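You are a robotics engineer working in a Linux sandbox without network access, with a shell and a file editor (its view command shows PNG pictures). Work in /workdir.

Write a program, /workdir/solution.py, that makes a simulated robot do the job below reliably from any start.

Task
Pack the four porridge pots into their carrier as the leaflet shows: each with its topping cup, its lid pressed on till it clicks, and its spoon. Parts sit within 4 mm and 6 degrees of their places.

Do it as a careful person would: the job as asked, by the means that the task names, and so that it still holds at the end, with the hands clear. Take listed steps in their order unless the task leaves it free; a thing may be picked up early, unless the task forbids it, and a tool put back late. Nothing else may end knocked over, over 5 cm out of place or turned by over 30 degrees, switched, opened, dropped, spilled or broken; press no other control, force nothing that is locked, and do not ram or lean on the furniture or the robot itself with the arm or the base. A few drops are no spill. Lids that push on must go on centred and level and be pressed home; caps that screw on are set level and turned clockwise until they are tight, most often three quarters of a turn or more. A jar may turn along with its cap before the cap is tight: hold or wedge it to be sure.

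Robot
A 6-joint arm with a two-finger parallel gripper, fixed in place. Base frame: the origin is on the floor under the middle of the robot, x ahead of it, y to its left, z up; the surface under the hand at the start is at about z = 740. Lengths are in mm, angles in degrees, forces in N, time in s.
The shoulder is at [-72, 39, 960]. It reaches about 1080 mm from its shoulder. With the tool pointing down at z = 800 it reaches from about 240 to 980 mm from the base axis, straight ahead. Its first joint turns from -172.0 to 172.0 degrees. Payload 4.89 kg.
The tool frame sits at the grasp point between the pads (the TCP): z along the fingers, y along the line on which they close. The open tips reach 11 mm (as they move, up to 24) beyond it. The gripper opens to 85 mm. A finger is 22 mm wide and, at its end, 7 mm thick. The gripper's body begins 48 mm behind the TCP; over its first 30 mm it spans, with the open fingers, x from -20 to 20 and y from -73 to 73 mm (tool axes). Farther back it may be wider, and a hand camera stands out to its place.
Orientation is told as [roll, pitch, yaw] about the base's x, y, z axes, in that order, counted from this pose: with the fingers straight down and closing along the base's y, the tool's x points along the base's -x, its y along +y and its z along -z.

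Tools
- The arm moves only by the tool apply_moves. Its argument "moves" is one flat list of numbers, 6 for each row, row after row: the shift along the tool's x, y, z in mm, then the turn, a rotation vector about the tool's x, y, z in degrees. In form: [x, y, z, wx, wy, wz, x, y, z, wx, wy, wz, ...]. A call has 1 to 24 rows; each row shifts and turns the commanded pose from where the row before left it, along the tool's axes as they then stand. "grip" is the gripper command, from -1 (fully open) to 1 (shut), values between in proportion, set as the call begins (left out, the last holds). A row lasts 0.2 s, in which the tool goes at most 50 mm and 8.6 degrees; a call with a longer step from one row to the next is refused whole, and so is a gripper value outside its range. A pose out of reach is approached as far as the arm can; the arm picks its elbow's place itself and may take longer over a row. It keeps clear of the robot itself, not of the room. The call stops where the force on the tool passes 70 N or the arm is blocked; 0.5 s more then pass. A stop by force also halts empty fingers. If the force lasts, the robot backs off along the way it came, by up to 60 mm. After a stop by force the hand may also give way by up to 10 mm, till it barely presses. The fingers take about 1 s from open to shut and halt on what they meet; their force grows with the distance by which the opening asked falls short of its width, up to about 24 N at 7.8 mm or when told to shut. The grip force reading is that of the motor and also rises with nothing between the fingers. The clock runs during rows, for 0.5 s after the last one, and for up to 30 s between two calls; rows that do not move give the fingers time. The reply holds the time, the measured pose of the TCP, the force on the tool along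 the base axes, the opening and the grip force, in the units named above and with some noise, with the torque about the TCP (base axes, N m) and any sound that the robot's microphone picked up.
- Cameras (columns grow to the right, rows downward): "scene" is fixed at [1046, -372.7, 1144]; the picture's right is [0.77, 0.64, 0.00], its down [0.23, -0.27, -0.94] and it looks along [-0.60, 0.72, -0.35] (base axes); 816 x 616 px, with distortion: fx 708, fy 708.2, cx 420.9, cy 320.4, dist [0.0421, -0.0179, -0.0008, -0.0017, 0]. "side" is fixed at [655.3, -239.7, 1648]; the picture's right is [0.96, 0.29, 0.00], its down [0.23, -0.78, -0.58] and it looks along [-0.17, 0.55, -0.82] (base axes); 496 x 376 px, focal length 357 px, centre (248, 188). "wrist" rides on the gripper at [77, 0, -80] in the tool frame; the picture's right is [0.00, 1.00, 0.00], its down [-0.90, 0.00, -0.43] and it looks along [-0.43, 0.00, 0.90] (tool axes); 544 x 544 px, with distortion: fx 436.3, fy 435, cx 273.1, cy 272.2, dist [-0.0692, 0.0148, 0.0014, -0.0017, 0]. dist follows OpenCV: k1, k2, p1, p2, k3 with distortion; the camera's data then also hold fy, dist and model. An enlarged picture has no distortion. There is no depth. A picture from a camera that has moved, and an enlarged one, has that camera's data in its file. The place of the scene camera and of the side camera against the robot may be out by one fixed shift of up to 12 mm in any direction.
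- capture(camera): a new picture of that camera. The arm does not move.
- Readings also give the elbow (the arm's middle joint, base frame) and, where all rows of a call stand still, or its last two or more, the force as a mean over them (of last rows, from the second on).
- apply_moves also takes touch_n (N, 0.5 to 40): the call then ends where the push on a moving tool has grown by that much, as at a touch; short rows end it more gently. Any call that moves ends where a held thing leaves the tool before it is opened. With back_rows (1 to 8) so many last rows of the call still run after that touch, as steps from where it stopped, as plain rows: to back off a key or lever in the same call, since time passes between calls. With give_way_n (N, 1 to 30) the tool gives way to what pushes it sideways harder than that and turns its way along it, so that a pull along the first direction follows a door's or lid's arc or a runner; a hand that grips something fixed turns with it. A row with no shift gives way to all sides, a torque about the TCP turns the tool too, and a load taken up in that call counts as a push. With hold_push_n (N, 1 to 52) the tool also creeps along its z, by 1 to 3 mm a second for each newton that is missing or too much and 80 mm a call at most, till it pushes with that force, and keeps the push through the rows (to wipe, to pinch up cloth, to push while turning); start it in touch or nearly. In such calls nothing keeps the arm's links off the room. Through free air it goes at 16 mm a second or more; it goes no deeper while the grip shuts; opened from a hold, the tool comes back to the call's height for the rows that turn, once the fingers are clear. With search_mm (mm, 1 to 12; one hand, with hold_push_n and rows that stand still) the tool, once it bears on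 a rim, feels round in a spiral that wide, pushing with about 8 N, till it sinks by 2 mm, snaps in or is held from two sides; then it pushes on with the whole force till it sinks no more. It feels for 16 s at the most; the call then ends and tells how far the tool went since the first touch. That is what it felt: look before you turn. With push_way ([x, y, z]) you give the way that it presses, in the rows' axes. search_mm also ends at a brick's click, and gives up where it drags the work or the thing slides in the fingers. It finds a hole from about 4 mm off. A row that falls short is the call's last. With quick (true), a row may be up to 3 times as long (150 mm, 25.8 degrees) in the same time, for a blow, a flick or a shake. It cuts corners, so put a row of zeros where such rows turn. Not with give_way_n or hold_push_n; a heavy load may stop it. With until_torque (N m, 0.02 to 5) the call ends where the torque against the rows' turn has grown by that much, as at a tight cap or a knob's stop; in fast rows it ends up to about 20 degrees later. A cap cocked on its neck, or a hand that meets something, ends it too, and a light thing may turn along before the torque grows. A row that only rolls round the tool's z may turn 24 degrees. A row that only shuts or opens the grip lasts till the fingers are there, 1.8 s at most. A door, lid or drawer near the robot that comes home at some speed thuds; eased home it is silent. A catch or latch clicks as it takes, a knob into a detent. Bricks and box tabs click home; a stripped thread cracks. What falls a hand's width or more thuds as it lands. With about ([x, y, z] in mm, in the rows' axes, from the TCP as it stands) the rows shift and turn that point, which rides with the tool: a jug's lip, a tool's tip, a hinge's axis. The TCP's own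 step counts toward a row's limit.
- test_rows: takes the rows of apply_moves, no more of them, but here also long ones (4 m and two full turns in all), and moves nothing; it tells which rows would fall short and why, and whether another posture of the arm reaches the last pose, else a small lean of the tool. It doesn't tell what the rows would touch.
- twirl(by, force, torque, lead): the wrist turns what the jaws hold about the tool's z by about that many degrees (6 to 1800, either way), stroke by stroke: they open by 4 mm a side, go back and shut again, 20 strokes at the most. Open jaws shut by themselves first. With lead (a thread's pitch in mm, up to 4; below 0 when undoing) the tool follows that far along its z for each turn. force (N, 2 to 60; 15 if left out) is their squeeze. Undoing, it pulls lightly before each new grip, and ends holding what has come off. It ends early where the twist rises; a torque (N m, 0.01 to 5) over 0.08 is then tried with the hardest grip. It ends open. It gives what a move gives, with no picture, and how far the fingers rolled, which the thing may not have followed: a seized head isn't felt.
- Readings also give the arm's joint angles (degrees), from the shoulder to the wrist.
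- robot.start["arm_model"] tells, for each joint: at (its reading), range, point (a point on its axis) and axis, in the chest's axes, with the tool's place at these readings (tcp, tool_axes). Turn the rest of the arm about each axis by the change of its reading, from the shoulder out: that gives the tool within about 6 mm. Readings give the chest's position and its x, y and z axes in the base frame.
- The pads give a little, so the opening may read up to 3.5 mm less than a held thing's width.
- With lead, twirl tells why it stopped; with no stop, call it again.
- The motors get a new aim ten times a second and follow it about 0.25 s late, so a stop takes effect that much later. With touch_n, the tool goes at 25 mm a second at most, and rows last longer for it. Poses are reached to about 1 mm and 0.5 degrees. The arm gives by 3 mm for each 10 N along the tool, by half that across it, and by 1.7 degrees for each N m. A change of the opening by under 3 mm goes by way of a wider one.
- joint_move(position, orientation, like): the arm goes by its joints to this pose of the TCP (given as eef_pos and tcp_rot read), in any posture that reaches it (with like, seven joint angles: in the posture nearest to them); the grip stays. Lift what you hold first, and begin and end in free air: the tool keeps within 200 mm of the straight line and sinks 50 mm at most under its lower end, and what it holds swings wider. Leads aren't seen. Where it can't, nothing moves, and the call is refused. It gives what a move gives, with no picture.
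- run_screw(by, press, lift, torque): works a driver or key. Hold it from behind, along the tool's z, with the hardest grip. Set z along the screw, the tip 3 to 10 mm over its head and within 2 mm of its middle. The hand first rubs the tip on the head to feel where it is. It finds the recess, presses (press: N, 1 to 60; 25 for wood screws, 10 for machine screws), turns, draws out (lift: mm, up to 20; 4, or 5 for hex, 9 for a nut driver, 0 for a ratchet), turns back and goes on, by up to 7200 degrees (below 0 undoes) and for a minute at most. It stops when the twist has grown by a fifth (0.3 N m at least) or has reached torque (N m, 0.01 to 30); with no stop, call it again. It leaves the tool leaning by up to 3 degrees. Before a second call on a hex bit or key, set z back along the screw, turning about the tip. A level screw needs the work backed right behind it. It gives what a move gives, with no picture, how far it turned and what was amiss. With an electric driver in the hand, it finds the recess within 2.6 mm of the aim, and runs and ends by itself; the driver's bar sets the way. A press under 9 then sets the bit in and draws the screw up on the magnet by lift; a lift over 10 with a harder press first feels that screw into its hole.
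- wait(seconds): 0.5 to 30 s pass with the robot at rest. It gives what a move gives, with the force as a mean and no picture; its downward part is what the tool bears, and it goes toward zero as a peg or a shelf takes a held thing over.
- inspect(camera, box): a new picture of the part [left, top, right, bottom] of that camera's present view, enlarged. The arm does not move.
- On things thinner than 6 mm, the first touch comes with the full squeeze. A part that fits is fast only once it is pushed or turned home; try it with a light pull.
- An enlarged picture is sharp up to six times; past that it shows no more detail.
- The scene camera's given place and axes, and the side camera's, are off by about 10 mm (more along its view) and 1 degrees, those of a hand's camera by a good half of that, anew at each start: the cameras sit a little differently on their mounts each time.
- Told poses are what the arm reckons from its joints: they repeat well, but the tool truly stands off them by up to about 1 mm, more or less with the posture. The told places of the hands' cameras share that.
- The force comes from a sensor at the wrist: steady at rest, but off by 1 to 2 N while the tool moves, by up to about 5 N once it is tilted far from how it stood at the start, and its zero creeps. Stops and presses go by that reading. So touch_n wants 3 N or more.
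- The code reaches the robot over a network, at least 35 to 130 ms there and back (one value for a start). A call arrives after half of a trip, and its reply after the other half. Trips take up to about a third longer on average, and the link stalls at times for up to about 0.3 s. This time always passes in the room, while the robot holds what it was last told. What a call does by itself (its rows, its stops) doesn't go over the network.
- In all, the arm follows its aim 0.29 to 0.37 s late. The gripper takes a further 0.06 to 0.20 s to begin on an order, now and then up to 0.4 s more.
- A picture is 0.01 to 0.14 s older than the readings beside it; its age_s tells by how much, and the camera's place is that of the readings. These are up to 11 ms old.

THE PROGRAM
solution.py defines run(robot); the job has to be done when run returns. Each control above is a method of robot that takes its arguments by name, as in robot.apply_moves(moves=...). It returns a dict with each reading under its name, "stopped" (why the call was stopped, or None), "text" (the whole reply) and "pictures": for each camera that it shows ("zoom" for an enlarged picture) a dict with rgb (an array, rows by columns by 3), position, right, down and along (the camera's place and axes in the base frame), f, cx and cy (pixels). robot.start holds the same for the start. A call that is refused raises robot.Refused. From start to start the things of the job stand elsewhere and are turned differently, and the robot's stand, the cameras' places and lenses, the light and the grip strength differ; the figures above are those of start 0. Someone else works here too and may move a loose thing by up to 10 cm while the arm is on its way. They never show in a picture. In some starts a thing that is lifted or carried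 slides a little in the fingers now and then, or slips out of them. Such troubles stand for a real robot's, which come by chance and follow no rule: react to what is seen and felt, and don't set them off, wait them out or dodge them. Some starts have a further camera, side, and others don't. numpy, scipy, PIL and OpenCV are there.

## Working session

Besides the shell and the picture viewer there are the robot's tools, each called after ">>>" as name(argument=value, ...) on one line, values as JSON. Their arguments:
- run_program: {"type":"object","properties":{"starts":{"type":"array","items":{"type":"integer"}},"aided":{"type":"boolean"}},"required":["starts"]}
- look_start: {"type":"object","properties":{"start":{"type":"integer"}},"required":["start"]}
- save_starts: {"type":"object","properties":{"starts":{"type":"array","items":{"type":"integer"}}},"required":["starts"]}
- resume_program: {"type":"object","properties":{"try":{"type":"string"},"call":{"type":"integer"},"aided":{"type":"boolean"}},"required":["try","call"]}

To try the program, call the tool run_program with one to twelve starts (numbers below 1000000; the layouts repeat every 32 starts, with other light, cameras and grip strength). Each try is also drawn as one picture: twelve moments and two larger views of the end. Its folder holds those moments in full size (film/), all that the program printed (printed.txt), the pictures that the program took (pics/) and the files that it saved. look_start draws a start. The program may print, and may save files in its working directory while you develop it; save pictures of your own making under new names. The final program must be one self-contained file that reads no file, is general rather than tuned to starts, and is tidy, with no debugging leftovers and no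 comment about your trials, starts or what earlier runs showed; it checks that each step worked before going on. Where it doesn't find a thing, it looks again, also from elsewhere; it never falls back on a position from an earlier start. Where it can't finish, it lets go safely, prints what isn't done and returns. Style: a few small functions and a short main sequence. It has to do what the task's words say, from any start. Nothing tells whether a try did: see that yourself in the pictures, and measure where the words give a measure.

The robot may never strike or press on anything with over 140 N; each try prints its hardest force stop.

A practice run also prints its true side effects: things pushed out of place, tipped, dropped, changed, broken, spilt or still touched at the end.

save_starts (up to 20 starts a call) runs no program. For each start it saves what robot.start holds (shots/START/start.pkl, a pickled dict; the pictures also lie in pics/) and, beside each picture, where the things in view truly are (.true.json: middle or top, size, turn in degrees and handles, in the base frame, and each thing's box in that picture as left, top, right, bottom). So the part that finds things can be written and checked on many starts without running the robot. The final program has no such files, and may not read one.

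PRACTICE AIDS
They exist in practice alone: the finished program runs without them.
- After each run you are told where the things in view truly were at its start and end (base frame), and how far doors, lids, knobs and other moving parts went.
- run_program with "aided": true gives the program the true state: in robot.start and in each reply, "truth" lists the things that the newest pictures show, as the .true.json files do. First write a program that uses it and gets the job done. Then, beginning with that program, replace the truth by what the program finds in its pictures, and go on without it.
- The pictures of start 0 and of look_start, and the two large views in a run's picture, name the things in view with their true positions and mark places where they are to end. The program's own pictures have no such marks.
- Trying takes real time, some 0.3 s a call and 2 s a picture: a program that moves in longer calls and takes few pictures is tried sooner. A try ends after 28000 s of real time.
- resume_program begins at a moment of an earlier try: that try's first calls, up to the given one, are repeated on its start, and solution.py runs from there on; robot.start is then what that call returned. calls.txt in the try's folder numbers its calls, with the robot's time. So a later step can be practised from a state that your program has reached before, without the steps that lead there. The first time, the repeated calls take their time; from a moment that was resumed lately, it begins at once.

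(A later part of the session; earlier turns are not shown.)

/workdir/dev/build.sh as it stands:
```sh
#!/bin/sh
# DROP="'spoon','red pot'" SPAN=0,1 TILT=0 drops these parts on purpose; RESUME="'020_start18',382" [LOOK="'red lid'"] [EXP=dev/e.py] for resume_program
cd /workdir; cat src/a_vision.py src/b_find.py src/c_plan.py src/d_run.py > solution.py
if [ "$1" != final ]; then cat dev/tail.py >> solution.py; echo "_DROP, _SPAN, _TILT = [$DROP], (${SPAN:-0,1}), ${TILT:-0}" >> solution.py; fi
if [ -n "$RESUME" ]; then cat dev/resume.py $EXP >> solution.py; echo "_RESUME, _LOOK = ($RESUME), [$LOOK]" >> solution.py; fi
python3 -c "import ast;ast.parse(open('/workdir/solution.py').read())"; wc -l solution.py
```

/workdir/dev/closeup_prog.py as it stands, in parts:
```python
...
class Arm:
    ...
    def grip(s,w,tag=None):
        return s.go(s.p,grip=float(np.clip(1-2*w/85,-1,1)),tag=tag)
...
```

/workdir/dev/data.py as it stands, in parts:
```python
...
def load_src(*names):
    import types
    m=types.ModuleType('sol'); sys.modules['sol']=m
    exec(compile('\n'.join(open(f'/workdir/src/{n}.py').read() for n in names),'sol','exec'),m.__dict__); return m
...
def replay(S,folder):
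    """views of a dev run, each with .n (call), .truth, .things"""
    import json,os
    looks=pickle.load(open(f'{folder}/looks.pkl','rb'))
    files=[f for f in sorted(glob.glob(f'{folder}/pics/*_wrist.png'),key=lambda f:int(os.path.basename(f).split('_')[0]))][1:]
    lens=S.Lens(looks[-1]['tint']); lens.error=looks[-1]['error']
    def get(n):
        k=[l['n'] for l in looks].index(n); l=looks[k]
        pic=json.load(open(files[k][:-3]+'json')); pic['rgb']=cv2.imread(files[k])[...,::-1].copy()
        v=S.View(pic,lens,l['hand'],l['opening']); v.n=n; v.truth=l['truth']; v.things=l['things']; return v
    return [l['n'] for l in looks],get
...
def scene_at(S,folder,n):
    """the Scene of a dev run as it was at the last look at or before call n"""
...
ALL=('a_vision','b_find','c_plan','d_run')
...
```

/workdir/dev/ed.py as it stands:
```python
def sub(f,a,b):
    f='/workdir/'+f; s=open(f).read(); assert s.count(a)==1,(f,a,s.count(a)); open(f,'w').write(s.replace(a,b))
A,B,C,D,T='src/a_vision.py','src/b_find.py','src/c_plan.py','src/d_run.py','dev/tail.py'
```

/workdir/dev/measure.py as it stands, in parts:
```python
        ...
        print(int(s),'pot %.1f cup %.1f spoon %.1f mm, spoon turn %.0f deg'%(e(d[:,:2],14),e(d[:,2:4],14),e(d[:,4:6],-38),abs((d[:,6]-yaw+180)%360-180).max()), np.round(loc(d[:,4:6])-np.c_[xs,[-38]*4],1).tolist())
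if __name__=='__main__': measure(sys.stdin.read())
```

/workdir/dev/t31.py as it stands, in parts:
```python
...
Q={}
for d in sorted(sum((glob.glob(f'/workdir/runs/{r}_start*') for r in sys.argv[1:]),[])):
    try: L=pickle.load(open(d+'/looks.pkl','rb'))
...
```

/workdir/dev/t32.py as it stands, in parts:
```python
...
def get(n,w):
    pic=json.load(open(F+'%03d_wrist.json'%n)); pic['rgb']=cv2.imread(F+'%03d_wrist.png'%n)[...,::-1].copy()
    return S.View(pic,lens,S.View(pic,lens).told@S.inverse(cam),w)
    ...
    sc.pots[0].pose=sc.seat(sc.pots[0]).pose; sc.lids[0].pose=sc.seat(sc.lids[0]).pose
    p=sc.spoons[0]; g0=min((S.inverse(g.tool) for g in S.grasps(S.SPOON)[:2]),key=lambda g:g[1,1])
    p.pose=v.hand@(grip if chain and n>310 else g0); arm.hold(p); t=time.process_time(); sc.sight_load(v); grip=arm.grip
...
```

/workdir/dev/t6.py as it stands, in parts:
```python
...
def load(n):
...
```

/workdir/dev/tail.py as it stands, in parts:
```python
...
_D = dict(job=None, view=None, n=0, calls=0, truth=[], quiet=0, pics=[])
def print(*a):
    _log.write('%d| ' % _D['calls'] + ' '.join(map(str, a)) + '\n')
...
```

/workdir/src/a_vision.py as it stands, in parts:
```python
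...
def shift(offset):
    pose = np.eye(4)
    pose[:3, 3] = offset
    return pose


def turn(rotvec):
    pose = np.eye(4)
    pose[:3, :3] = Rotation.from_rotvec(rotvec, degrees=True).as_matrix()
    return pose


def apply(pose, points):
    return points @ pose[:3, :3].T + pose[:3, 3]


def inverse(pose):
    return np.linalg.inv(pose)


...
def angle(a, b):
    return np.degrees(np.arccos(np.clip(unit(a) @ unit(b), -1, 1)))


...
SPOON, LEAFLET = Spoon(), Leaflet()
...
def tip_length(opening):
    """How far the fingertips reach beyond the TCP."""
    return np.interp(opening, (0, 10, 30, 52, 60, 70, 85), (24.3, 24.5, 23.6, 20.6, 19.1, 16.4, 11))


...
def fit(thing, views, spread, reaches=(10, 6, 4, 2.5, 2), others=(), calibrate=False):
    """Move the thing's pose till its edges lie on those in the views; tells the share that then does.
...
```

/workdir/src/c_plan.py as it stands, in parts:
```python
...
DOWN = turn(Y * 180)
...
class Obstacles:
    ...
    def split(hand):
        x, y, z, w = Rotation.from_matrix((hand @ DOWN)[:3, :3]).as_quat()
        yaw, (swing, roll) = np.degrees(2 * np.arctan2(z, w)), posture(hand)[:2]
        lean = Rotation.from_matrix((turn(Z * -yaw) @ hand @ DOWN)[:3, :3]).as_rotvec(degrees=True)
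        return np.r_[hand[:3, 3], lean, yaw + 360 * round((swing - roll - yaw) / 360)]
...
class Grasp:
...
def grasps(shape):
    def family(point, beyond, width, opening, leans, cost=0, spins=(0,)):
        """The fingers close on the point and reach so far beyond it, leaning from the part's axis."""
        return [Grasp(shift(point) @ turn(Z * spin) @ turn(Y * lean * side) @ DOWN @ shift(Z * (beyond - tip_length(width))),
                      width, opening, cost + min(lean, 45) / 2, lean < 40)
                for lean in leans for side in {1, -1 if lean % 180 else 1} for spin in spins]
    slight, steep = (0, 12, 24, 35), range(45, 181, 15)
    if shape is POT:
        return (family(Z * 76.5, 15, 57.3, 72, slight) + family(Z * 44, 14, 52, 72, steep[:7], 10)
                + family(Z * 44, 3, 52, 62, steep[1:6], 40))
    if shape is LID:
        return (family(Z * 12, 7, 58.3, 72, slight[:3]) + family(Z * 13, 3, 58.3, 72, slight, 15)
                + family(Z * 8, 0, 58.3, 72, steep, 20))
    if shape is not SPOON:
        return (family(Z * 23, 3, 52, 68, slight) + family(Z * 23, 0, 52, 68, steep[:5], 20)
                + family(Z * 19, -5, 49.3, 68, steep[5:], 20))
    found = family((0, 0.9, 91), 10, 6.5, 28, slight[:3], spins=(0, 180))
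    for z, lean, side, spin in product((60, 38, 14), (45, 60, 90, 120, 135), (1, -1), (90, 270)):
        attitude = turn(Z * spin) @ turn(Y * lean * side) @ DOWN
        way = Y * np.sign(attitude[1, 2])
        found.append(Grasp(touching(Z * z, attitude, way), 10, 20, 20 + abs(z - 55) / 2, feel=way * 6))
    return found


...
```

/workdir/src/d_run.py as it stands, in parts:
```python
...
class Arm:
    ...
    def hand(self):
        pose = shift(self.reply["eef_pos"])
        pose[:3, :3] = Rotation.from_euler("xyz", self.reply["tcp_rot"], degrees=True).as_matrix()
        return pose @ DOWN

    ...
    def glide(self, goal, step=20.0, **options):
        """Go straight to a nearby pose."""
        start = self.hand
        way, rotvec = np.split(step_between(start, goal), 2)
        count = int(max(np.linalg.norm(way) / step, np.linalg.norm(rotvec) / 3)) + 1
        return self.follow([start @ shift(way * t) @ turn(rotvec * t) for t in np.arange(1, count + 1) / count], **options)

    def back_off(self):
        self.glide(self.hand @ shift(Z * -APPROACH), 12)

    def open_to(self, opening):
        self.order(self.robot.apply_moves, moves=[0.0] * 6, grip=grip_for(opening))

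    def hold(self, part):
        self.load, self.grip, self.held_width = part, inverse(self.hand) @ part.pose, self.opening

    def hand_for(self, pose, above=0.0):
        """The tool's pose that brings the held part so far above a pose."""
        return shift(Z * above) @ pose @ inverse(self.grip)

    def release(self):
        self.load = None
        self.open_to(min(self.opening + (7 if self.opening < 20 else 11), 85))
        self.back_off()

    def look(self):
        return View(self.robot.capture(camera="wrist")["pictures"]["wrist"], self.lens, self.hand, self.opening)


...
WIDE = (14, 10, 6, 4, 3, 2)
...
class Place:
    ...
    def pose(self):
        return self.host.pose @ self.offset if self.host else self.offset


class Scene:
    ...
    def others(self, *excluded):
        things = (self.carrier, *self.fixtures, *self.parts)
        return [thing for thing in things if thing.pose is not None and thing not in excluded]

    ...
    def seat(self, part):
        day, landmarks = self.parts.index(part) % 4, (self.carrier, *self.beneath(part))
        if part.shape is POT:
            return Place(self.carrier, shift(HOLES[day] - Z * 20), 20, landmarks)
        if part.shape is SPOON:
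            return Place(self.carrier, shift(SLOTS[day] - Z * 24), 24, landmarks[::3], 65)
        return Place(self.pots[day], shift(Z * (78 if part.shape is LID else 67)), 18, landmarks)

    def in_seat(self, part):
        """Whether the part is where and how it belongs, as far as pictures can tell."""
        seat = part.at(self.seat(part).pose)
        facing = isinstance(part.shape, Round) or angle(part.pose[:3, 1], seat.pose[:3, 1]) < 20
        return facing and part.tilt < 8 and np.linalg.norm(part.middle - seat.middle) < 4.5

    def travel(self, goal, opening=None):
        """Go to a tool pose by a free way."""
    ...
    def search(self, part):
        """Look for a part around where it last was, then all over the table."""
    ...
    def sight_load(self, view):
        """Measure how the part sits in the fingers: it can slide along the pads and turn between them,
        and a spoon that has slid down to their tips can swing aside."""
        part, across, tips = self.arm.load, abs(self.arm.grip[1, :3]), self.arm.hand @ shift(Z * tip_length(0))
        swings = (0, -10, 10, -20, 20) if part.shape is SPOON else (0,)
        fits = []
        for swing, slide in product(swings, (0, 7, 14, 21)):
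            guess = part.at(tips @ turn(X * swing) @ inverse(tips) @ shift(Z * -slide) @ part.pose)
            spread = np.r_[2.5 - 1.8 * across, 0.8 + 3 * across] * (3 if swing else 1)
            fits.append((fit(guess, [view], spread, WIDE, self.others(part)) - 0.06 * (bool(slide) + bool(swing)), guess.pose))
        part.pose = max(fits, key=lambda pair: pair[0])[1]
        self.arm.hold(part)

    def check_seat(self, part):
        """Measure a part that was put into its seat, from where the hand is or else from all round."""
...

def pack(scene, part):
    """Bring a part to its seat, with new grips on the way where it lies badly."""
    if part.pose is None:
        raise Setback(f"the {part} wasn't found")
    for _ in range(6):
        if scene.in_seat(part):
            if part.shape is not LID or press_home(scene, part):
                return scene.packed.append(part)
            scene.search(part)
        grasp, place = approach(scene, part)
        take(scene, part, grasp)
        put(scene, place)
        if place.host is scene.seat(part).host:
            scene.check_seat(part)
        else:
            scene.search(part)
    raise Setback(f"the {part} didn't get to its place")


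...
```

View /workdir/view/a.png

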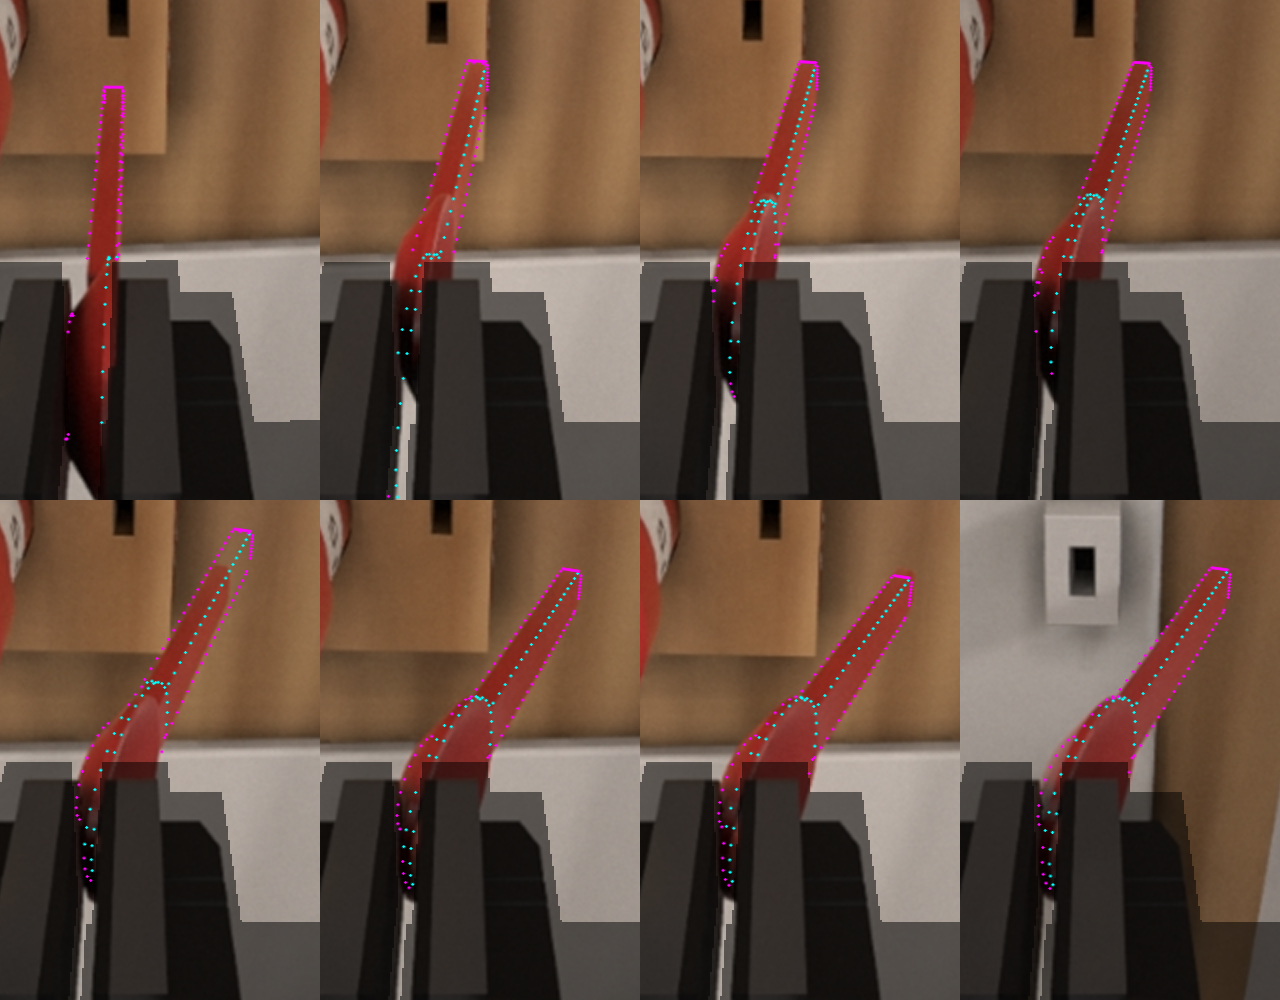

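```bash
cd /workdir && cat > dev/e4.py <<'EOF'

def _tilt(s, spoon):
    v = s.arm.look(); u = min([u for u in _D['truth'] if 'spoon' in u['name']], key=lambda u: np.linalg.norm(spoon.middle - u['centre']))
    return u['tilt'], apply(inverse(s.seat(spoon).pose), np.array(u['centre']))[:2] - (0, 0.95)
def _experiment(s):
    arm, spoon = s.arm, s.spoons[0]; seat = s.seat(spoon).pose
    spin = 0 if arm.hand[:3, 1] @ seat[:3, 1] > 0 else 180
    tool = lambda beyond: shift((0, 0.9, 91)) @ turn(Z * spin) @ DOWN @ shift(Z * (beyond - tip_length(6.5)))
    tilt, off = _tilt(s, spoon); print('EXP start', tilt, off)
    for rep, beyond, dy in product((0, 1), (10, 17), (-2, -1, 0, 1, 2)):
        if tilt > 1:
            arm.open_to(22); ok = arm.glide(seat @ tool(-3), 5, touch_n=4); arm.open_to(0); w = arm.opening; arm.release()
            tilt, off = _tilt(s, spoon); print('EXP    straightened', ok, w, tilt, off)
        ok = arm.glide(seat @ tool(beyond), 5, touch_n=4); arm.open_to(0); w = arm.opening; spoon.pose = seat; arm.hold(spoon)
        arm.glide(shift(Z * 10) @ arm.hand, 3); arm.glide(arm.hand_for(seat @ shift(Y * dy), -4), 1.5, touch_n=7)
        at = (inverse(seat) @ spoon.pose)[:3, 3]; f0 = seat[:3, :3].T @ arm.reply['ft_force']
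        arm.load = None; arm.open_to(arm.opening + 7); f1 = seat[:3, :3].T @ arm.reply['ft_force']; t1 = _tilt(s, spoon)[0]; arm.back_off()
        tilt, off = _tilt(s, spoon); print('EXP', beyond, dy, ok, 'w', w, 'at', at, 'F', f0, f1, 'tilt open', t1, 'after', tilt, off)
EOF
sed -i 's/s.load, s.grip = robot, robot.start, .., Lens(np.ones(3)), None, None/&; s.held_width = None/' dev/resume.py
RESUME="'030_start68',230" EXP=dev/e4.py sh dev/build.sh
```

```text
1626 solution.py
```

>>> resume_program(try="030_start68", call=230, aided=true)

```text
start 68: the program ran to its end; ended at 813 s after 199 calls; force stops 0; side effects: none; picture: runs/033_start68/film.png
truly, at the start (base frame, mm): pot carrier middle [499.0, 467.0, 756.0], turned -45.0 degrees; porridge pot middle [74.0, 598.0, 782.0], turned -124.0 degrees; hazelnut cup middle [208.0, 651.0, 764.0], turned 52.0 degrees; porridge spoon middle [213.0, 535.0, 804.0], turned -45.0 degrees; porridge pot middle [409.0, 798.0, 782.0], turned -28.0 degrees; chocolate cup middle [664.0, 295.0, 764.0], turned 20.0 degrees; porridge spoon middle [142.0, 606.0, 804.0], turned -45.0 degrees; porridge pot middle [184.0, 782.0, 787.0], turned -128.0 degrees; raspberry cup middle [472.0, 659.0, 754.0], turned 49.0 degrees; porridge spoon middle [573.0, 159.0, 804.0], turned -45.0 degrees; porridge pot middle [349.0, 482.0, 782.0], turned 133.0 degrees; banana cup middle [383.0, 381.0, 754.0], turned 42.0 degrees; porridge spoon middle [644.0, 89.0, 804.0], turned -45.0 degrees; pot lid middle [713.0, 401.0, 756.0], turned 116.0 degrees; pot lid middle [800.0, 273.0, 760.0], turned -125.0 degrees; pot lid middle [870.0, 167.0, 750.0], turned 155.0 degrees
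truly, at the end (base frame, mm): pot carrier middle [499.0, 467.0, 756.0], turned -45.0 degrees; porridge pot middle [426.0, 561.0, 796.0], turned -119.0 degrees; hazelnut cup middle [426.0, 561.0, 834.0], turned -4.0 degrees; porridge spoon middle [390.0, 525.0, 803.0], turned -45.0 degrees; porridge pot middle [481.0, 505.0, 796.0], turned -3.0 degrees; chocolate cup middle [481.0, 505.0, 834.0], turned 35.0 degrees; porridge spoon middle [142.0, 606.0, 804.0], turned -45.0 degrees; porridge pot middle [536.0, 450.0, 796.0], turned -163.0 degrees; raspberry cup middle [536.0, 450.0, 834.0], turned 34.0 degrees; porridge spoon middle [573.0, 159.0, 804.0], turned -45.0 degrees; porridge pot middle [591.0, 395.0, 796.0], turned 118.0 degrees; banana cup middle [591.0, 395.0, 834.0], turned 28.0 degrees; porridge spoon middle [644.0, 89.0, 804.0], turned -45.0 degrees; pot lid middle [426.0, 561.0, 841.0], turned 151.0 degrees; pot lid middle [481.0, 505.0, 841.0], turned -99.0 degrees; pot lid middle [536.0, 450.0, 841.0], turned 130.0 degrees
```

```bash
cd /workdir && grep -h -E "EXP|CRASH|Error|SETBACK" runs/032*/log.txt | cut -c1-170
```

```text
grep: runs/032*/log.txt: No such file or directory
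```

```bash
cd /workdir && grep -h -E "EXP|CRASH|Error|SETBACK" runs/033*/log.txt | cut -c1-170
```

```text
231| EXP start 3 [-0.1  2.9]
237| EXP    straightened False 6.2 0 [ 0.6 -0.7]
246| EXP 10 -2 True w 6.2 at [-0.3 -0.3  0.1] F [ 0.7 -0.1  0.2] [ 0.7 -0.4  0.1] tilt open 0 after 0 [ 0.6 -0.7]
255| EXP 10 -1 True w 6.2 at [-0.5 -0.5 -0.2] F [ 0.7 -0.3  0.2] [ 0.7 -0.6 -0. ] tilt open 0 after 0 [-0.8 -0.7]
264| EXP 10 0 True w 6.2 at [ 0.3  0.  -0.2] F [ 0.8 -0.1 -0. ] [ 0.7  0.  -0.1] tilt open 2 after 3 [-0.1  2.9]
270| EXP    straightened False 5.9 0 [-0.8 -0.7]
279| EXP 10 1 True w 6.2 at [0.1 0.6 0. ] F [ 0.8 -0.4  0.3] [ 0.8 -0.2 -0.2] tilt open 0 after 0 [-0.8  0.8]
288| EXP 10 2 True w 6.2 at [-0.   1.7  0. ] F [ 0.8 -0.2  0.3] [ 0.6 -0.4  0.1] tilt open 0 after 0 [-0.1  0. ]
297| EXP 17 -2 True w 6.2 at [-0.1 -1.6  0.1] F [ 0.5 -0.1  0.2] [ 0.8 -0.2 -0.1] tilt open 0 after 0 [-0.1  0. ]
306| EXP 17 -1 True w 5.9 at [-0.1  0.4  0.1] F [ 0.7  0.  -0.1] [ 0.8 -0.1 -0.2] tilt open 2 after 3 [-0.1 -2.8]
312| EXP    straightened False 5.9 0 [-0.1  0. ]
321| EXP 17 0 True w 5.9 at [ 0.  -0.1 -0. ] F [ 0.5 -0.6 -0.1] [ 0.7 -0.3 -0.5] tilt open 0 after 0 [-0.1  1.5]
330| EXP 17 1 True w 6.2 at [-0.1  0.5 -0.1] F [ 0.6 -0.8 -0.2] [ 0.7 -0.3 -0.4] tilt open 2 after 0 [-0.1  1.5]
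339| EXP 17 2 True w 6.2 at [-0.5  0.6 -0.1] F [-0.1 -3.6  1.2] [ 0.6 -0.6 -0.2] tilt open 0 after 0 [-0.1  1.5]
348| EXP 10 -2 True w 6.2 at [-0.  -0.9  0.1] F [ 0.4  0.  -0. ] [ 0.5 -0.4 -0.3] tilt open 0 after 0 [-0.1  0. ]
357| EXP 10 -1 True w 6.2 at [-0.5  0.2 -0.1] F [0.6 0.1 0.3] [ 0.8 -0.3 -0.2] tilt open 0 after 0 [-0.8 -0.7]
366| EXP 10 0 True w 6.2 at [-0.4  0.1  0. ] F [ 0.6 -0.3  0.1] [ 0.6 -0.3 -0.1] tilt open 0 after 0 [-0.8  0.8]
375| EXP 10 1 True w 6.2 at [ 0.6  0.8 -0.1] F [ 0.6 -0.4  0.2] [ 0.4 -0.3 -0.2] tilt open 2 after 0 [-0.8  0.8]
384| EXP 10 2 True w 6.2 at [-0.1  0.3 -0.3] F [ 0.4 -0.7  0.2] [ 0.2 -0.4  0.1] tilt open 0 after 0 [-0.1  1.5]
393| EXP 17 -2 True w 5.9 at [-0.2 -1.7 -0.2] F [ 0.6 -0.3  0.3] [ 0.6 -0.5 -0.1] tilt open 0 after 0 [-0.1  0. ]
402| EXP 17 -1 True w 6.2 at [-0.6 -0.6 -0.1] F [ 0.6 -0.4  0.1] [ 0.5 -0.5 -0.1] tilt open 1 after 1 [-0.8 -0.7]
411| EXP 17 0 True w 6.2 at [-0.2  0.1  0. ] F [ 0.7 -0.3  0.3] [ 0.8 -0.3  0.3] tilt open 0 after 0 [-0.8  0.8]
420| EXP 17 1 True w 5.9 at [0.5 0.4 0.1] F [ 0.1 -0.8  0.6] [ 0.5 -0.4  0.3] tilt open 2 after 0 [-0.1  1.5]
429| EXP 17 2 True w 6.2 at [0.1 1.  0.1] F [ 0.7 -0.7  0.4] [ 0.4 -0.5  0.3] tilt open 2 after 0 [-0.1  1.5]
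429| SETBACK experiment over
```

```bash
cd /workdir && grep -h -E "^(23[2-7]|26[5-9]|30[7-9]|31[01])\|" runs/033*/log.txt | cut -c1-200; python3 - <<'EOF'
import cv2,numpy as np
ims=[cv2.imread(f'/workdir/runs/033_start68/o{n}.jpg')[250:750,200:620] for n in (231,244,262)]
cv2.imwrite('/workdir/view/a.png',np.hstack(ims))
EOF
```

```text
232|    mv {'grip': 0.48} [389.0, 524.2, 934.4] F [0.3, -0.4, -0.4] w 21.8
233|    mv {'touch_n': 4} [389.1, 524.4, 869.7] F [0.4, -0.7, 1.0] w 21.8
234|    mv {'grip': 1.0} [389.1, 524.4, 869.7] F [0.6, -0.6, 0.2] w 6.2
235|    mv {'grip': 0.69} [389.1, 524.4, 869.8] F [0.1, -0.7, -0.3] w 12.9
237| EXP    straightened False 6.2 0 [ 0.6 -0.7]
265|    mv {'grip': 0.48} [388.3, 524.4, 932.9] F [0.2, -0.9, -0.3] w 21.8
266|    mv {'touch_n': 4} [389.7, 524.1, 870.1] F [0.1, -0.7, 0.8] w 21.8
267|    mv {'grip': 1.0} [389.8, 524.3, 870.2] F [1.1, -0.3, 0.1] w 5.9
268|    mv {'grip': 0.7} [389.8, 524.3, 870.2] F [0.4, -0.7, 0.0] w 12.9
307|    mv {'grip': 0.48} [388.8, 524.9, 927.6] F [0.2, -1.0, -0.6] w 21.8
308|    mv {'touch_n': 4} [389.3, 523.9, 870.0] F [0.3, -0.4, 0.3] w 21.8
309|    mv {'grip': 1.0} [389.4, 524.1, 870.1] F [0.8, -0.1, -0.5] w 5.9
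310|    mv {'grip': 0.7} [389.3, 524.1, 870.0] F [0.3, -0.7, -0.5] w 12.9
```

View /workdir/view/a.png

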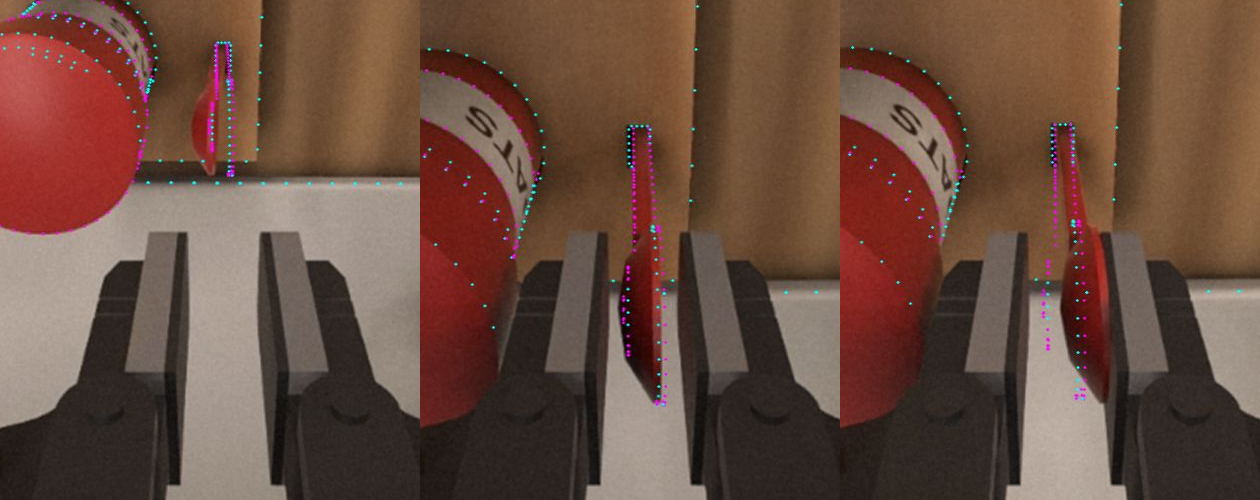

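```bash
cd /workdir/dev && cat > p34.py <<'EOF'
from ed import *
sub(D, '''        swings = (0, -10, 10, -20, 20) if part.shape is SPOON else (0,)
        fits = []
        for swing, slide in product(swings, (0, 7, 14, 21)):
            guess = part.at(tips @ turn(X * swing) @ inverse(tips) @ shift(Z * -slide) @ part.pose)
            spread = np.r_[2.5 - 1.8 * across, 0.8 + 3 * across] * (3 if swing else 1)
            fits.append((fit(guess, [view], spread, WIDE, self.others(part)) - 0.06 * (bool(slide) + bool(swing)), guess.pose))
        part.pose = max(fits, key=lambda pair: pair[0])[1]
''', '''        spread, fits = np.r_[2.5 - 1.8 * across, 0.8 + 3 * across], []
        for swing, slide in product((0, -8, 8, -16, 16) if part.shape is SPOON else (0,), (0, 7, 14, 21)):
            guess = part.at(tips @ turn(X * swing) @ inverse(tips) @ shift(Z * -slide) @ part.pose)
            support = fit(guess, [view], spread * (2 if swing else 1), WIDE, self.others(part))
            fits.append((support - 0.06 * bool(swing or slide), guess.pose))
        part.pose = max(fits, key=lambda pair: pair[0])[1]
''')
sub(D, '''    def in_seat(self, part):
        """Whether the part is where and how it belongs, as far as pictures can tell."""
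        seat = part.at(self.seat(part).pose)
        facing = isinstance(part.shape, Round) or angle(part.pose[:3, 1], seat.pose[:3, 1]) < 20
        return facing and part.tilt < 8 and np.linalg.norm(part.middle - seat.middle) < 4.5
''', '''    def in_seat(self, part, within=4.5):
        """Whether the part is where and how it belongs, as far as pictures can tell."""
        seat = part.at(self.seat(part).pose)
        facing = isinstance(part.shape, Round) or angle(part.pose[:3, 1], seat.pose[:3, 1]) < 20
        return facing and part.tilt < 8 and np.linalg.norm(part.middle - seat.middle) < within
''')
sub(D, '''def pack(scene, part):
''', '''def straighten(scene, spoon, grasp):
    """A spoon may rock over against the wall of its slot; a pinch on the top of its bowl stands it upright."""
    for _ in range(3):
        if scene.in_seat(spoon, 6) and not scene.in_seat(spoon, 1.6):
            pinch = shift(Z * 24) @ scene.seat(spoon).pose @ grasp.tool
            scene.travel(pinch @ shift(Z * -40), 22)
            scene.arm.glide(pinch, 4, touch_n=4)
            scene.arm.open_to(0)
            scene.arm.release()
            scene.check_seat(spoon)


def pack(scene, part):
''')
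sub(D, '''        if place.host is scene.seat(part).host:
            scene.check_seat(part)
        else:
            scene.search(part)
''', '''        if place.host is not scene.seat(part).host:
            scene.search(part)
            continue
        scene.check_seat(part)
        if part.shape is SPOON:
            straighten(scene, part, grasp)
''')
sub(C, "found = family((0, 0.9, 91), 10, 6.5, 28, slight[:3], spins=(0, 180))", "found = family((0, 0.9, 91), 17, 6.5, 28, slight[:3], spins=(0, 180))")
EOF
python3 p34.py && sed -i 's/g0=min((S.inverse(g.tool) for g in S.grasps(S.SPOON)\[:2\])/g0=min((S.shift(S.Z*7)@S.inverse(g.tool) for g in S.grasps(S.SPOON)[:2])/' t32.py && python3 t32.py
cat > t33.py <<'EOF'
from data import *
from multiprocessing import Pool
np.set_printoptions(suppress=True,precision=1,linewidth=200)
S=load_src(*ALL)
class A(FakeArm):
    def hold(s,p): s.load,s.grip=p,S.inverse(s.hand)@p.pose
def one(d):
    cv2.setNumThreads(1); L=pickle.load(open(d+'/looks.pkl','rb')); ns,get=replay(S,d); out=[]; cnt=0
    for l in L:
        if l.get('by')!='hover': continue
        v=get(l['n']); sc=scene_at(S,d,l['n']); sc.arm=A(v.hand); p=sc.named[l['load']]; p0=p.pose; sc.arm.hold(p); cnt+=1
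        old=p.at(p0); ac=abs(sc.arm.grip[1,:3]); q0=S.fit(old,[v],np.r_[2.5-1.8*ac,.8+3*ac],S.WIDE,sc.others(p))
        sc.sight_load(v); dd=np.linalg.norm(p.hull-old.hull,axis=1).max()
        c=[u for u in l['truth'] if u['name'].split()[-1]==p.shape.name]; u=min(c,key=lambda u:np.linalg.norm(p.middle-u['centre'])) if c else None
        if dd>0.3: out.append('%s %d %s q0 %.2f moved %.1f'%(d[-11:],l['n'],p,q0,dd)+(' err old %s new %s'%(old.middle-u['centre'],p.middle-u['centre']) if u else ''))
    return cnt,out
if __name__=='__main__':
    ds=sorted(sum((glob.glob(f'/workdir/runs/{r}_start*') for r in sys.argv[1:]),[]))
    R=Pool(4).map(one,ds); print(sum(c for c,_ in R)); [print(x) for _,o in R for x in o]
EOF
OMP_NUM_THREADS=1 python3 t33.py 024 025 027 029 030
```

```text
0.9396119761383004
310 q 0.70 foot [ -0.2   1.5 106.3] rot [-0.1 -0.5  0.4] cpu 0.28
317 q 0.75 foot [ -0.8  11.7 124.6] rot [-6.4 -0.6  0.3] cpu 0.26
325 q 0.77 foot [ -0.7  14.1 124.8] rot [-7.8 -0.4  0.1] cpu 0.27
334 q 0.78 foot [ -0.8  17.3 124.6] rot [-9.6 -0.3  0.2] cpu 0.25
340 q 0.79 foot [ -0.3  26.2 121.1] rot [-14.7  -0.7   0.4] cpu 0.25
346 q 0.74 foot [ -0.4  32.7 118.2] rot [-18.5  -1.    1.2] cpu 0.25
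359 q 0.63 foot [ -5.   33.9 119.8] rot [-19.   -3.3   1.4] cpu 0.25
366 q 0.57 foot [ -5.   31.9 117.8] rot [-17.9  -4.3   0.7] cpu 0.23
310 q 0.70 foot [ -0.2   1.5 106.3] rot [-0.1 -0.5  0.4] cpu 0.27
317 q 0.74 foot [  0.6  11.5 120.7] rot [-6.2 -1.   0.4] cpu 0.26
325 q 0.76 foot [  0.3  13.8 121.4] rot [-7.6 -0.9  0.4] cpu 0.30
334 q 0.79 foot [ -0.   17.1 122.1] rot [-9.4 -0.7  0.4] cpu 0.30
340 q 0.78 foot [  0.6  25.9 118.6] rot [-14.6  -0.9   1.3] cpu 0.29
346 q 0.61 foot [ -8.5  28.2 118.3] rot [-15.5  -6.5   2.6] cpu 0.28
359 q 0.60 foot [-10.8  29.7 117.9] rot [-16.5  -7.7   3.1] cpu 0.28
366 q 0.56 foot [ -7.6  30.4 118.4] rot [-16.6  -5.7   2.3] cpu 0.26
388
025_start24 737 green lid q0 0.40 moved 4.9 err old [0.1 0.1 0.2] new [ 1.  -3.6 -2. ]
025_start24 1006 green lid q0 0.40 moved 3.8 err old [-0.1  0.4  0.3] new [ 0.5 -2.5 -1.8]
030_start62 57 red pot q0 0.50 moved 5.8 err old [-1.1 -1.2  5.3] new [0.2 0.  0.2]
```

```bash
cd /workdir && sh dev/build.sh
```

```text
1599 solution.py
```

>>> run_program(starts=[112,110,76,84,67,90], aided=true)

```text
start 112: the program ran to its end; ended at 625 s after 303 calls; force stops 0; side effects: none; picture: runs/034_start112/film.png
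truly, at the start (base frame, mm): pot carrier middle [569.0, 538.0, 756.0], turned -45.0 degrees; porridge pot middle [211.0, 704.0, 792.0], turned -130.0 degrees; hazelnut cup middle [325.0, 639.0, 764.0], turned 46.0 degrees; porridge spoon middle [250.0, 603.0, 804.0], turned -43.0 degrees; porridge pot middle [171.0, 807.0, 782.0], turned 128.0 degrees; chocolate cup middle [484.0, 436.0, 754.0], turned -173.0 degrees; porridge spoon middle [176.0, 671.0, 804.0], turned -43.0 degrees; porridge pot middle [333.0, 896.0, 792.0], turned 136.0 degrees; raspberry cup middle [308.0, 546.0, 760.0], turned -102.0 degrees; porridge spoon middle [637.0, 252.0, 804.0], turned -45.0 degrees; porridge pot middle [461.0, 877.0, 767.0], turned -56.0 degrees; banana cup middle [386.0, 500.0, 754.0], turned -107.0 degrees; porridge spoon middle [708.0, 182.0, 804.0], turned -45.0 degrees; pot lid middle [909.0, 421.0, 750.0], turned -135.0 degrees; pot lid middle [964.0, 292.0, 750.0], turned 101.0 degrees; pot lid middle [720.0, 365.0, 760.0], turned 100.0 degrees
truly, at the end (base frame, mm): pot carrier middle [569.0, 538.0, 756.0], turned -45.0 degrees; porridge pot middle [498.0, 631.0, 796.0], turned -145.0 degrees; hazelnut cup middle [499.0, 631.0, 834.0], turned 40.0 degrees; porridge spoon middle [460.0, 594.0, 803.0], turned -45.0 degrees; porridge pot middle [551.0, 575.0, 796.0], turned 142.0 degrees; chocolate cup middle [551.0, 575.0, 834.0], turned -168.0 degrees; porridge spoon middle [514.0, 539.0, 803.0], turned -45.0 degrees; porridge pot middle [607.0, 521.0, 796.0], turned 151.0 degrees; raspberry cup middle [607.0, 521.0, 834.0], turned -94.0 degrees; porridge spoon middle [570.0, 484.0, 803.0], turned -45.0 degrees; porridge pot middle [662.0, 466.0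, 796.0], turned 17.0 degrees; banana cup middle [662.0, 466.0, 834.0], turned -121.0 degrees; porridge spoon middle [625.0, 429.0, 803.0], turned -45.0 degrees; pot lid middle [498.0, 631.0, 841.0], turned -20.0 degrees; pot lid middle [551.0, 575.0, 841.0], turned 116.0 degrees; pot lid middle [607.0, 521.0, 841.0], turned 115.0 degrees

start 110: the program ran to its end; ended at 592 s after 286 calls; force stops 0; side effects: none; picture: runs/034_start110/film.png
truly, at the start (base frame, mm): pot carrier middle [488.0, 532.0, 756.0], turned 140.0 degrees; porridge pot middle [371.0, 387.0, 782.0], turned -94.0 degrees; hazelnut cup middle [98.0, 560.0, 754.0], turned -47.0 degrees; porridge spoon middle [177.0, 570.0, 804.0], turned -45.0 degrees; porridge pot middle [287.0, 701.0, 792.0], turned -135.0 degrees; chocolate cup middle [618.0, 77.0, 759.0], turned -113.0 degrees; porridge spoon middle [107.0, 641.0, 804.0], turned -45.0 degrees; porridge pot middle [266.0, 854.0, 792.0], turned 35.0 degrees; raspberry cup middle [242.0, 475.0, 754.0], turned 31.0 degrees; porridge spoon middle [531.0, 217.0, 804.0], turned -45.0 degrees; porridge pot middle [170.0, 776.0, 792.0], turned -26.0 degrees; banana cup middle [745.0, 394.0, 764.0], turned -12.0 degrees; porridge spoon middle [602.0, 146.0, 804.0], turned -45.0 degrees; pot lid middle [714.0, 127.0, 755.0], turned 166.0 degrees; pot lid middle [630.0, 238.0, 760.0], turned 23.0 degrees; pot lid middle [457.0, 310.0, 750.0], turned 139.0 degrees
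truly, at the end (base frame, mm): pot carrier middle [488.0, 532.0, 756.0], turned 140.0 degrees; porridge pot middle [568.0, 445.0, 796.0], turned -105.0 degrees; hazelnut cup middle [568.0, 444.0, 834.0], turned -87.0 degrees; porridge spoon middle [603.0, 485.0, 803.0], turned 140.0 degrees; porridge pot middle [510.0, 496.0, 796.0], turned 155.0 degrees; chocolate cup middle [511.0, 496.0, 834.0], turned -65.0 degrees; porridge spoon middle [543.0, 534.0, 803.0], turned 139.0 degrees; porridge pot middle [449.0, 546.0, 796.0], turned 5.0 degrees; raspberry cup middle [449.0, 546.0, 834.0], turned 20.0 degrees; porridge spoon middle [483.0, 585.0, 803.0], turned 140.0 degrees; porridge pot middle [391.0, 597.0, 796.0], turned -56.0 degrees; banana cup middle [391.0, 598.0, 834.0], turned 18.0 degrees; porridge spoon middle [424.0, 636.0, 803.0], turned 140.0 degrees; pot lid middle [568.0, 445.0, 841.0], turned -164.0 degrees; pot lid middle [510.0, 496.0, 841.0], turned 73.0 degrees; pot lid middle [449.0, 546.0, 841.0], turned 158.0 degrees

start 76: the program ran to its end; ended at 643 s after 316 calls; force stops 0; side effects: none; picture: runs/034_start76/film.png
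truly, at the start (base frame, mm): pot carrier middle [650.0, 499.0, 756.0], turned -136.0 degrees; porridge pot middle [554.0, 870.0, 782.0], turned 78.0 degrees; hazelnut cup middle [575.0, 591.0, 754.0], turned 17.0 degrees; porridge spoon middle [340.0, 609.0, 804.0], turned -44.0 degrees; porridge pot middle [489.0, 778.0, 792.0], turned -43.0 degrees; chocolate cup middle [918.0, 185.0, 754.0], turned -90.0 degrees; porridge spoon middle [268.0, 679.0, 804.0], turned -44.0 degrees; porridge pot middle [431.0, 949.0, 787.0], turned -72.0 degrees; raspberry cup middle [213.0, 739.0, 760.0], turned 175.0 degrees; porridge spoon middle [708.0, 252.0, 804.0], turned -45.0 degrees; porridge pot middle [291.0, 843.0, 782.0], turned -71.0 degrees; banana cup middle [965.0, 347.0, 764.0], turned 37.0 degrees; porridge spoon middle [778.0, 182.0, 804.0], turned -45.0 degrees; pot lid middle [616.0, 275.0, 750.0], turned -73.0 degrees; pot lid middle [827.0, 514.0, 750.0], turned -67.0 degrees; pot lid middle [774.0, 103.0, 750.0], turned 117.0 degrees
truly, at the end (base frame, mm): pot carrier middle [650.0, 499.0, 756.0], turned -136.0 degrees; porridge pot middle [744.0, 569.0, 796.0], turned 32.0 degrees; hazelnut cup middle [743.0, 569.0, 834.0], turned 21.0 degrees; porridge spoon middle [709.0, 608.0, 803.0], turned -136.0 degrees; porridge pot middle [688.0, 516.0, 796.0], turned -68.0 degrees; chocolate cup middle [688.0, 515.0, 834.0], turned -65.0 degrees; porridge spoon middle [653.0, 553.0, 803.0], turned -136.0 degrees; porridge pot middle [631.0, 463.0, 796.0], turned -177.0 degrees; raspberry cup middle [631.0, 463.0, 834.0], turned 126.0 degrees; porridge spoon middle [596.0, 500.0, 803.0], turned -137.0 degrees; porridge pot middle [575.0, 407.0, 796.0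], turned -107.0 degrees; banana cup middle [574.0, 407.0, 834.0], turned 81.0 degrees; porridge spoon middle [540.0, 445.0, 803.0], turned -136.0 degrees; pot lid middle [744.0, 569.0, 841.0], turned -30.0 degrees; pot lid middle [688.0, 516.0, 841.0], turned -83.0 degrees; pot lid middle [631.0, 463.0, 841.0], turned 161.0 degrees

start 84: the program ran to its end; ended at 650 s after 313 calls; force stops 0; side effects: none; picture: runs/034_start84/film.png
truly, at the start (base frame, mm): pot carrier middle [534.0, 574.0, 756.0], turned -45.0 degrees; porridge pot middle [401.0, 489.0, 782.0], turned -72.0 degrees; hazelnut cup middle [266.0, 707.0, 764.0], turned 49.0 degrees; porridge spoon middle [248.0, 641.0, 804.0], turned -45.0 degrees; porridge pot middle [392.0, 597.0, 767.0], turned -129.0 degrees; chocolate cup middle [820.0, 231.0, 754.0], turned 111.0 degrees; porridge spoon middle [177.0, 712.0, 804.0], turned -45.0 degrees; porridge pot middle [317.0, 980.0, 787.0], turned -180.0 degrees; raspberry cup middle [70.0, 794.0, 754.0], turned 142.0 degrees; porridge spoon middle [607.0, 288.0, 804.0], turned -44.0 degrees; porridge pot middle [405.0, 844.0, 792.0], turned -168.0 degrees; banana cup middle [713.0, 410.0, 764.0], turned 112.0 degrees; porridge spoon middle [679.0, 219.0, 804.0], turned -44.0 degrees; pot lid middle [766.0, 506.0, 760.0], turned 48.0 degrees; pot lid middle [717.0, 133.0, 755.0], turned -116.0 degrees; pot lid middle [888.0, 403.0, 760.0], turned 77.0 degrees
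truly, at the end (base frame, mm): pot carrier middle [534.0, 574.0, 756.0], turned -45.0 degrees; porridge pot middle [461.0, 666.0, 796.0], turned -57.0 degrees; hazelnut cup middle [460.0, 666.0, 834.0], turned 24.0 degrees; porridge spoon middle [424.0, 630.0, 803.0], turned -45.0 degrees; porridge pot middle [516.0, 610.0, 796.0], turned -105.0 degrees; chocolate cup middle [516.0, 610.0, 834.0], turned 146.0 degrees; porridge spoon middle [479.0, 574.0, 803.0], turned -45.0 degrees; porridge pot middle [570.0, 556.0, 796.0], turned 146.0 degrees; raspberry cup middle [570.0, 555.0, 834.0], turned 97.0 degrees; porridge spoon middle [535.0, 519.0, 803.0], turned -46.0 degrees; porridge pot middle [626.0, 502.0, 796.0], turned 157.0 degrees; banana cup middle [626.0, 501.0, 834.0], turned 118.0 degrees; porridge spoon middle [590.0, 464.0, 803.0], turned -45.0 degrees; pot lid middle [461.0, 666.0, 841.0], turned 73.0 degrees; pot lid middle [516.0, 610.0, 841.0], turned -71.0 degrees; pot lid middle [570.0, 556.0, 841.0], turned 83.0 degrees

start 67: the program ran to its end; ended at 734 s after 349 calls; force stops 0; side effects: none; picture: runs/034_start67/film.png
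truly, at the start (base frame, mm): pot carrier middle [463.0, 644.0, 756.0], turned -45.0 degrees; porridge pot middle [280.0, 904.0, 792.0], turned -32.0 degrees; hazelnut cup middle [404.0, 852.0, 764.0], turned 145.0 degrees; porridge spoon middle [177.0, 712.0, 804.0], turned -45.0 degrees; porridge pot middle [306.0, 637.0, 782.0], turned -115.0 degrees; chocolate cup middle [450.0, 486.0, 754.0], turned 12.0 degrees; porridge spoon middle [107.0, 783.0, 804.0], turned -45.0 degrees; porridge pot middle [243.0, 733.0, 792.0], turned -69.0 degrees; raspberry cup middle [99.0, 913.0, 754.0], turned 147.0 degrees; porridge spoon middle [517.0, 336.0, 804.0], turned -50.0 degrees; porridge pot middle [354.0, 984.0, 782.0], turned -126.0 degrees; banana cup middle [357.0, 567.0, 754.0], turned -28.0 degrees; porridge spoon middle [582.0, 260.0, 804.0], turned -50.0 degrees; pot lid middle [579.0, 702.0, 750.0], turned -83.0 degrees; pot lid middle [645.0, 303.0, 760.0], turned 69.0 degrees; pot lid middle [782.0, 447.0, 760.0], turned -106.0 degrees
truly, at the end (base frame, mm): pot carrier middle [463.0, 644.0, 756.0], turned -45.0 degrees; porridge pot middle [391.0, 737.0, 796.0], turned -42.0 degrees; hazelnut cup middle [391.0, 738.0, 834.0], turned 149.0 degrees; porridge spoon middle [355.0, 699.0, 803.0], turned -45.0 degrees; porridge pot middle [445.0, 682.0, 796.0], turned 170.0 degrees; chocolate cup middle [446.0, 682.0, 834.0], turned 27.0 degrees; porridge spoon middle [410.0, 646.0, 803.0], turned -44.0 degrees; porridge pot middle [500.0, 627.0, 796.0], turned -124.0 degrees; raspberry cup middle [500.0, 627.0, 834.0], turned 121.0 degrees; porridge spoon middle [465.0, 591.0, 803.0], turned -45.0 degrees; porridge pot middle [556.0, 572.0, 796.0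], turned -110.0 degrees; banana cup middle [556.0, 573.0, 834.0], turned -34.0 degrees; porridge spoon middle [519.0, 535.0, 803.0], turned -45.0 degrees; pot lid middle [391.0, 737.0, 841.0], turned -137.0 degrees; pot lid middle [445.0, 682.0, 841.0], turned 103.0 degrees; pot lid middle [500.0, 627.0, 841.0], turned -86.0 degrees

start 90: the program ran to its end; ended at 564 s after 273 calls; force stops 0; side effects: none; picture: runs/034_start90/film.png
truly, at the start (base frame, mm): pot carrier middle [755.0, -286.0, 756.0], turned -134.0 degrees; porridge pot middle [759.0, 28.0, 782.0], turned 58.0 degrees; hazelnut cup middle [729.0, -167.0, 754.0], turned -138.0 degrees; porridge spoon middle [818.0, -1.0, 804.0], turned -135.0 degrees; porridge pot middle [964.0, -152.0, 792.0], turned 89.0 degrees; chocolate cup middle [421.0, -621.0, 754.0], turned 171.0 degrees; porridge spoon middle [889.0, 70.0, 804.0], turned -135.0 degrees; porridge pot middle [1039.0, -6.0, 792.0], turned -55.0 degrees; raspberry cup middle [977.0, 147.0, 754.0], turned -71.0 degrees; porridge spoon middle [445.0, -366.0, 804.0], turned -134.0 degrees; porridge pot middle [899.0, -74.0, 792.0], turned -52.0 degrees; banana cup middle [674.0, -93.0, 754.0], turned 137.0 degrees; porridge spoon middle [376.0, -438.0, 804.0], turned -134.0 degrees; pot lid middle [891.0, -314.0, 750.0], turned 62.0 degrees; pot lid middle [599.0, -265.0, 750.0], turned -7.0 degrees; pot lid middle [606.0, -685.0, 750.0], turned 38.0 degrees
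truly, at the end (base frame, mm): pot carrier middle [755.0, -286.0, 756.0], turned -134.0 degrees; porridge pot middle [847.0, -212.0, 796.0], turned 44.0 degrees; hazelnut cup middle [847.0, -213.0, 834.0], turned -93.0 degrees; porridge spoon middle [810.0, -175.0, 803.0], turned -134.0 degrees; porridge pot middle [793.0, -267.0, 796.0], turned 106.0 degrees; chocolate cup middle [793.0, -267.0, 834.0], turned -152.0 degrees; porridge spoon middle [756.0, -231.0, 803.0], turned -134.0 degrees; porridge pot middle [738.0, -324.0, 796.0], turned -49.0 degrees; raspberry cup middle [738.0, -324.0, 834.0], turned -74.0 degrees; porridge spoon middle [701.0, -288.0, 803.0], turned -135.0 degrees; porridge pot middle [685.0, -380.0, 796.0], turned -76.0 degrees; banana cup middle [685.0, -381.0, 834.0], turned 123.0 degrees; porridge spoon middle [648.0, -344.0, 803.0], turned -135.0 degrees; pot lid middle [847.0, -212.0, 841.0], turned -22.0 degrees; pot lid middle [793.0, -267.0, 841.0], turned -1.0 degrees; pot lid middle [738.0, -324.0, 841.0], turned 55.0 degrees
```

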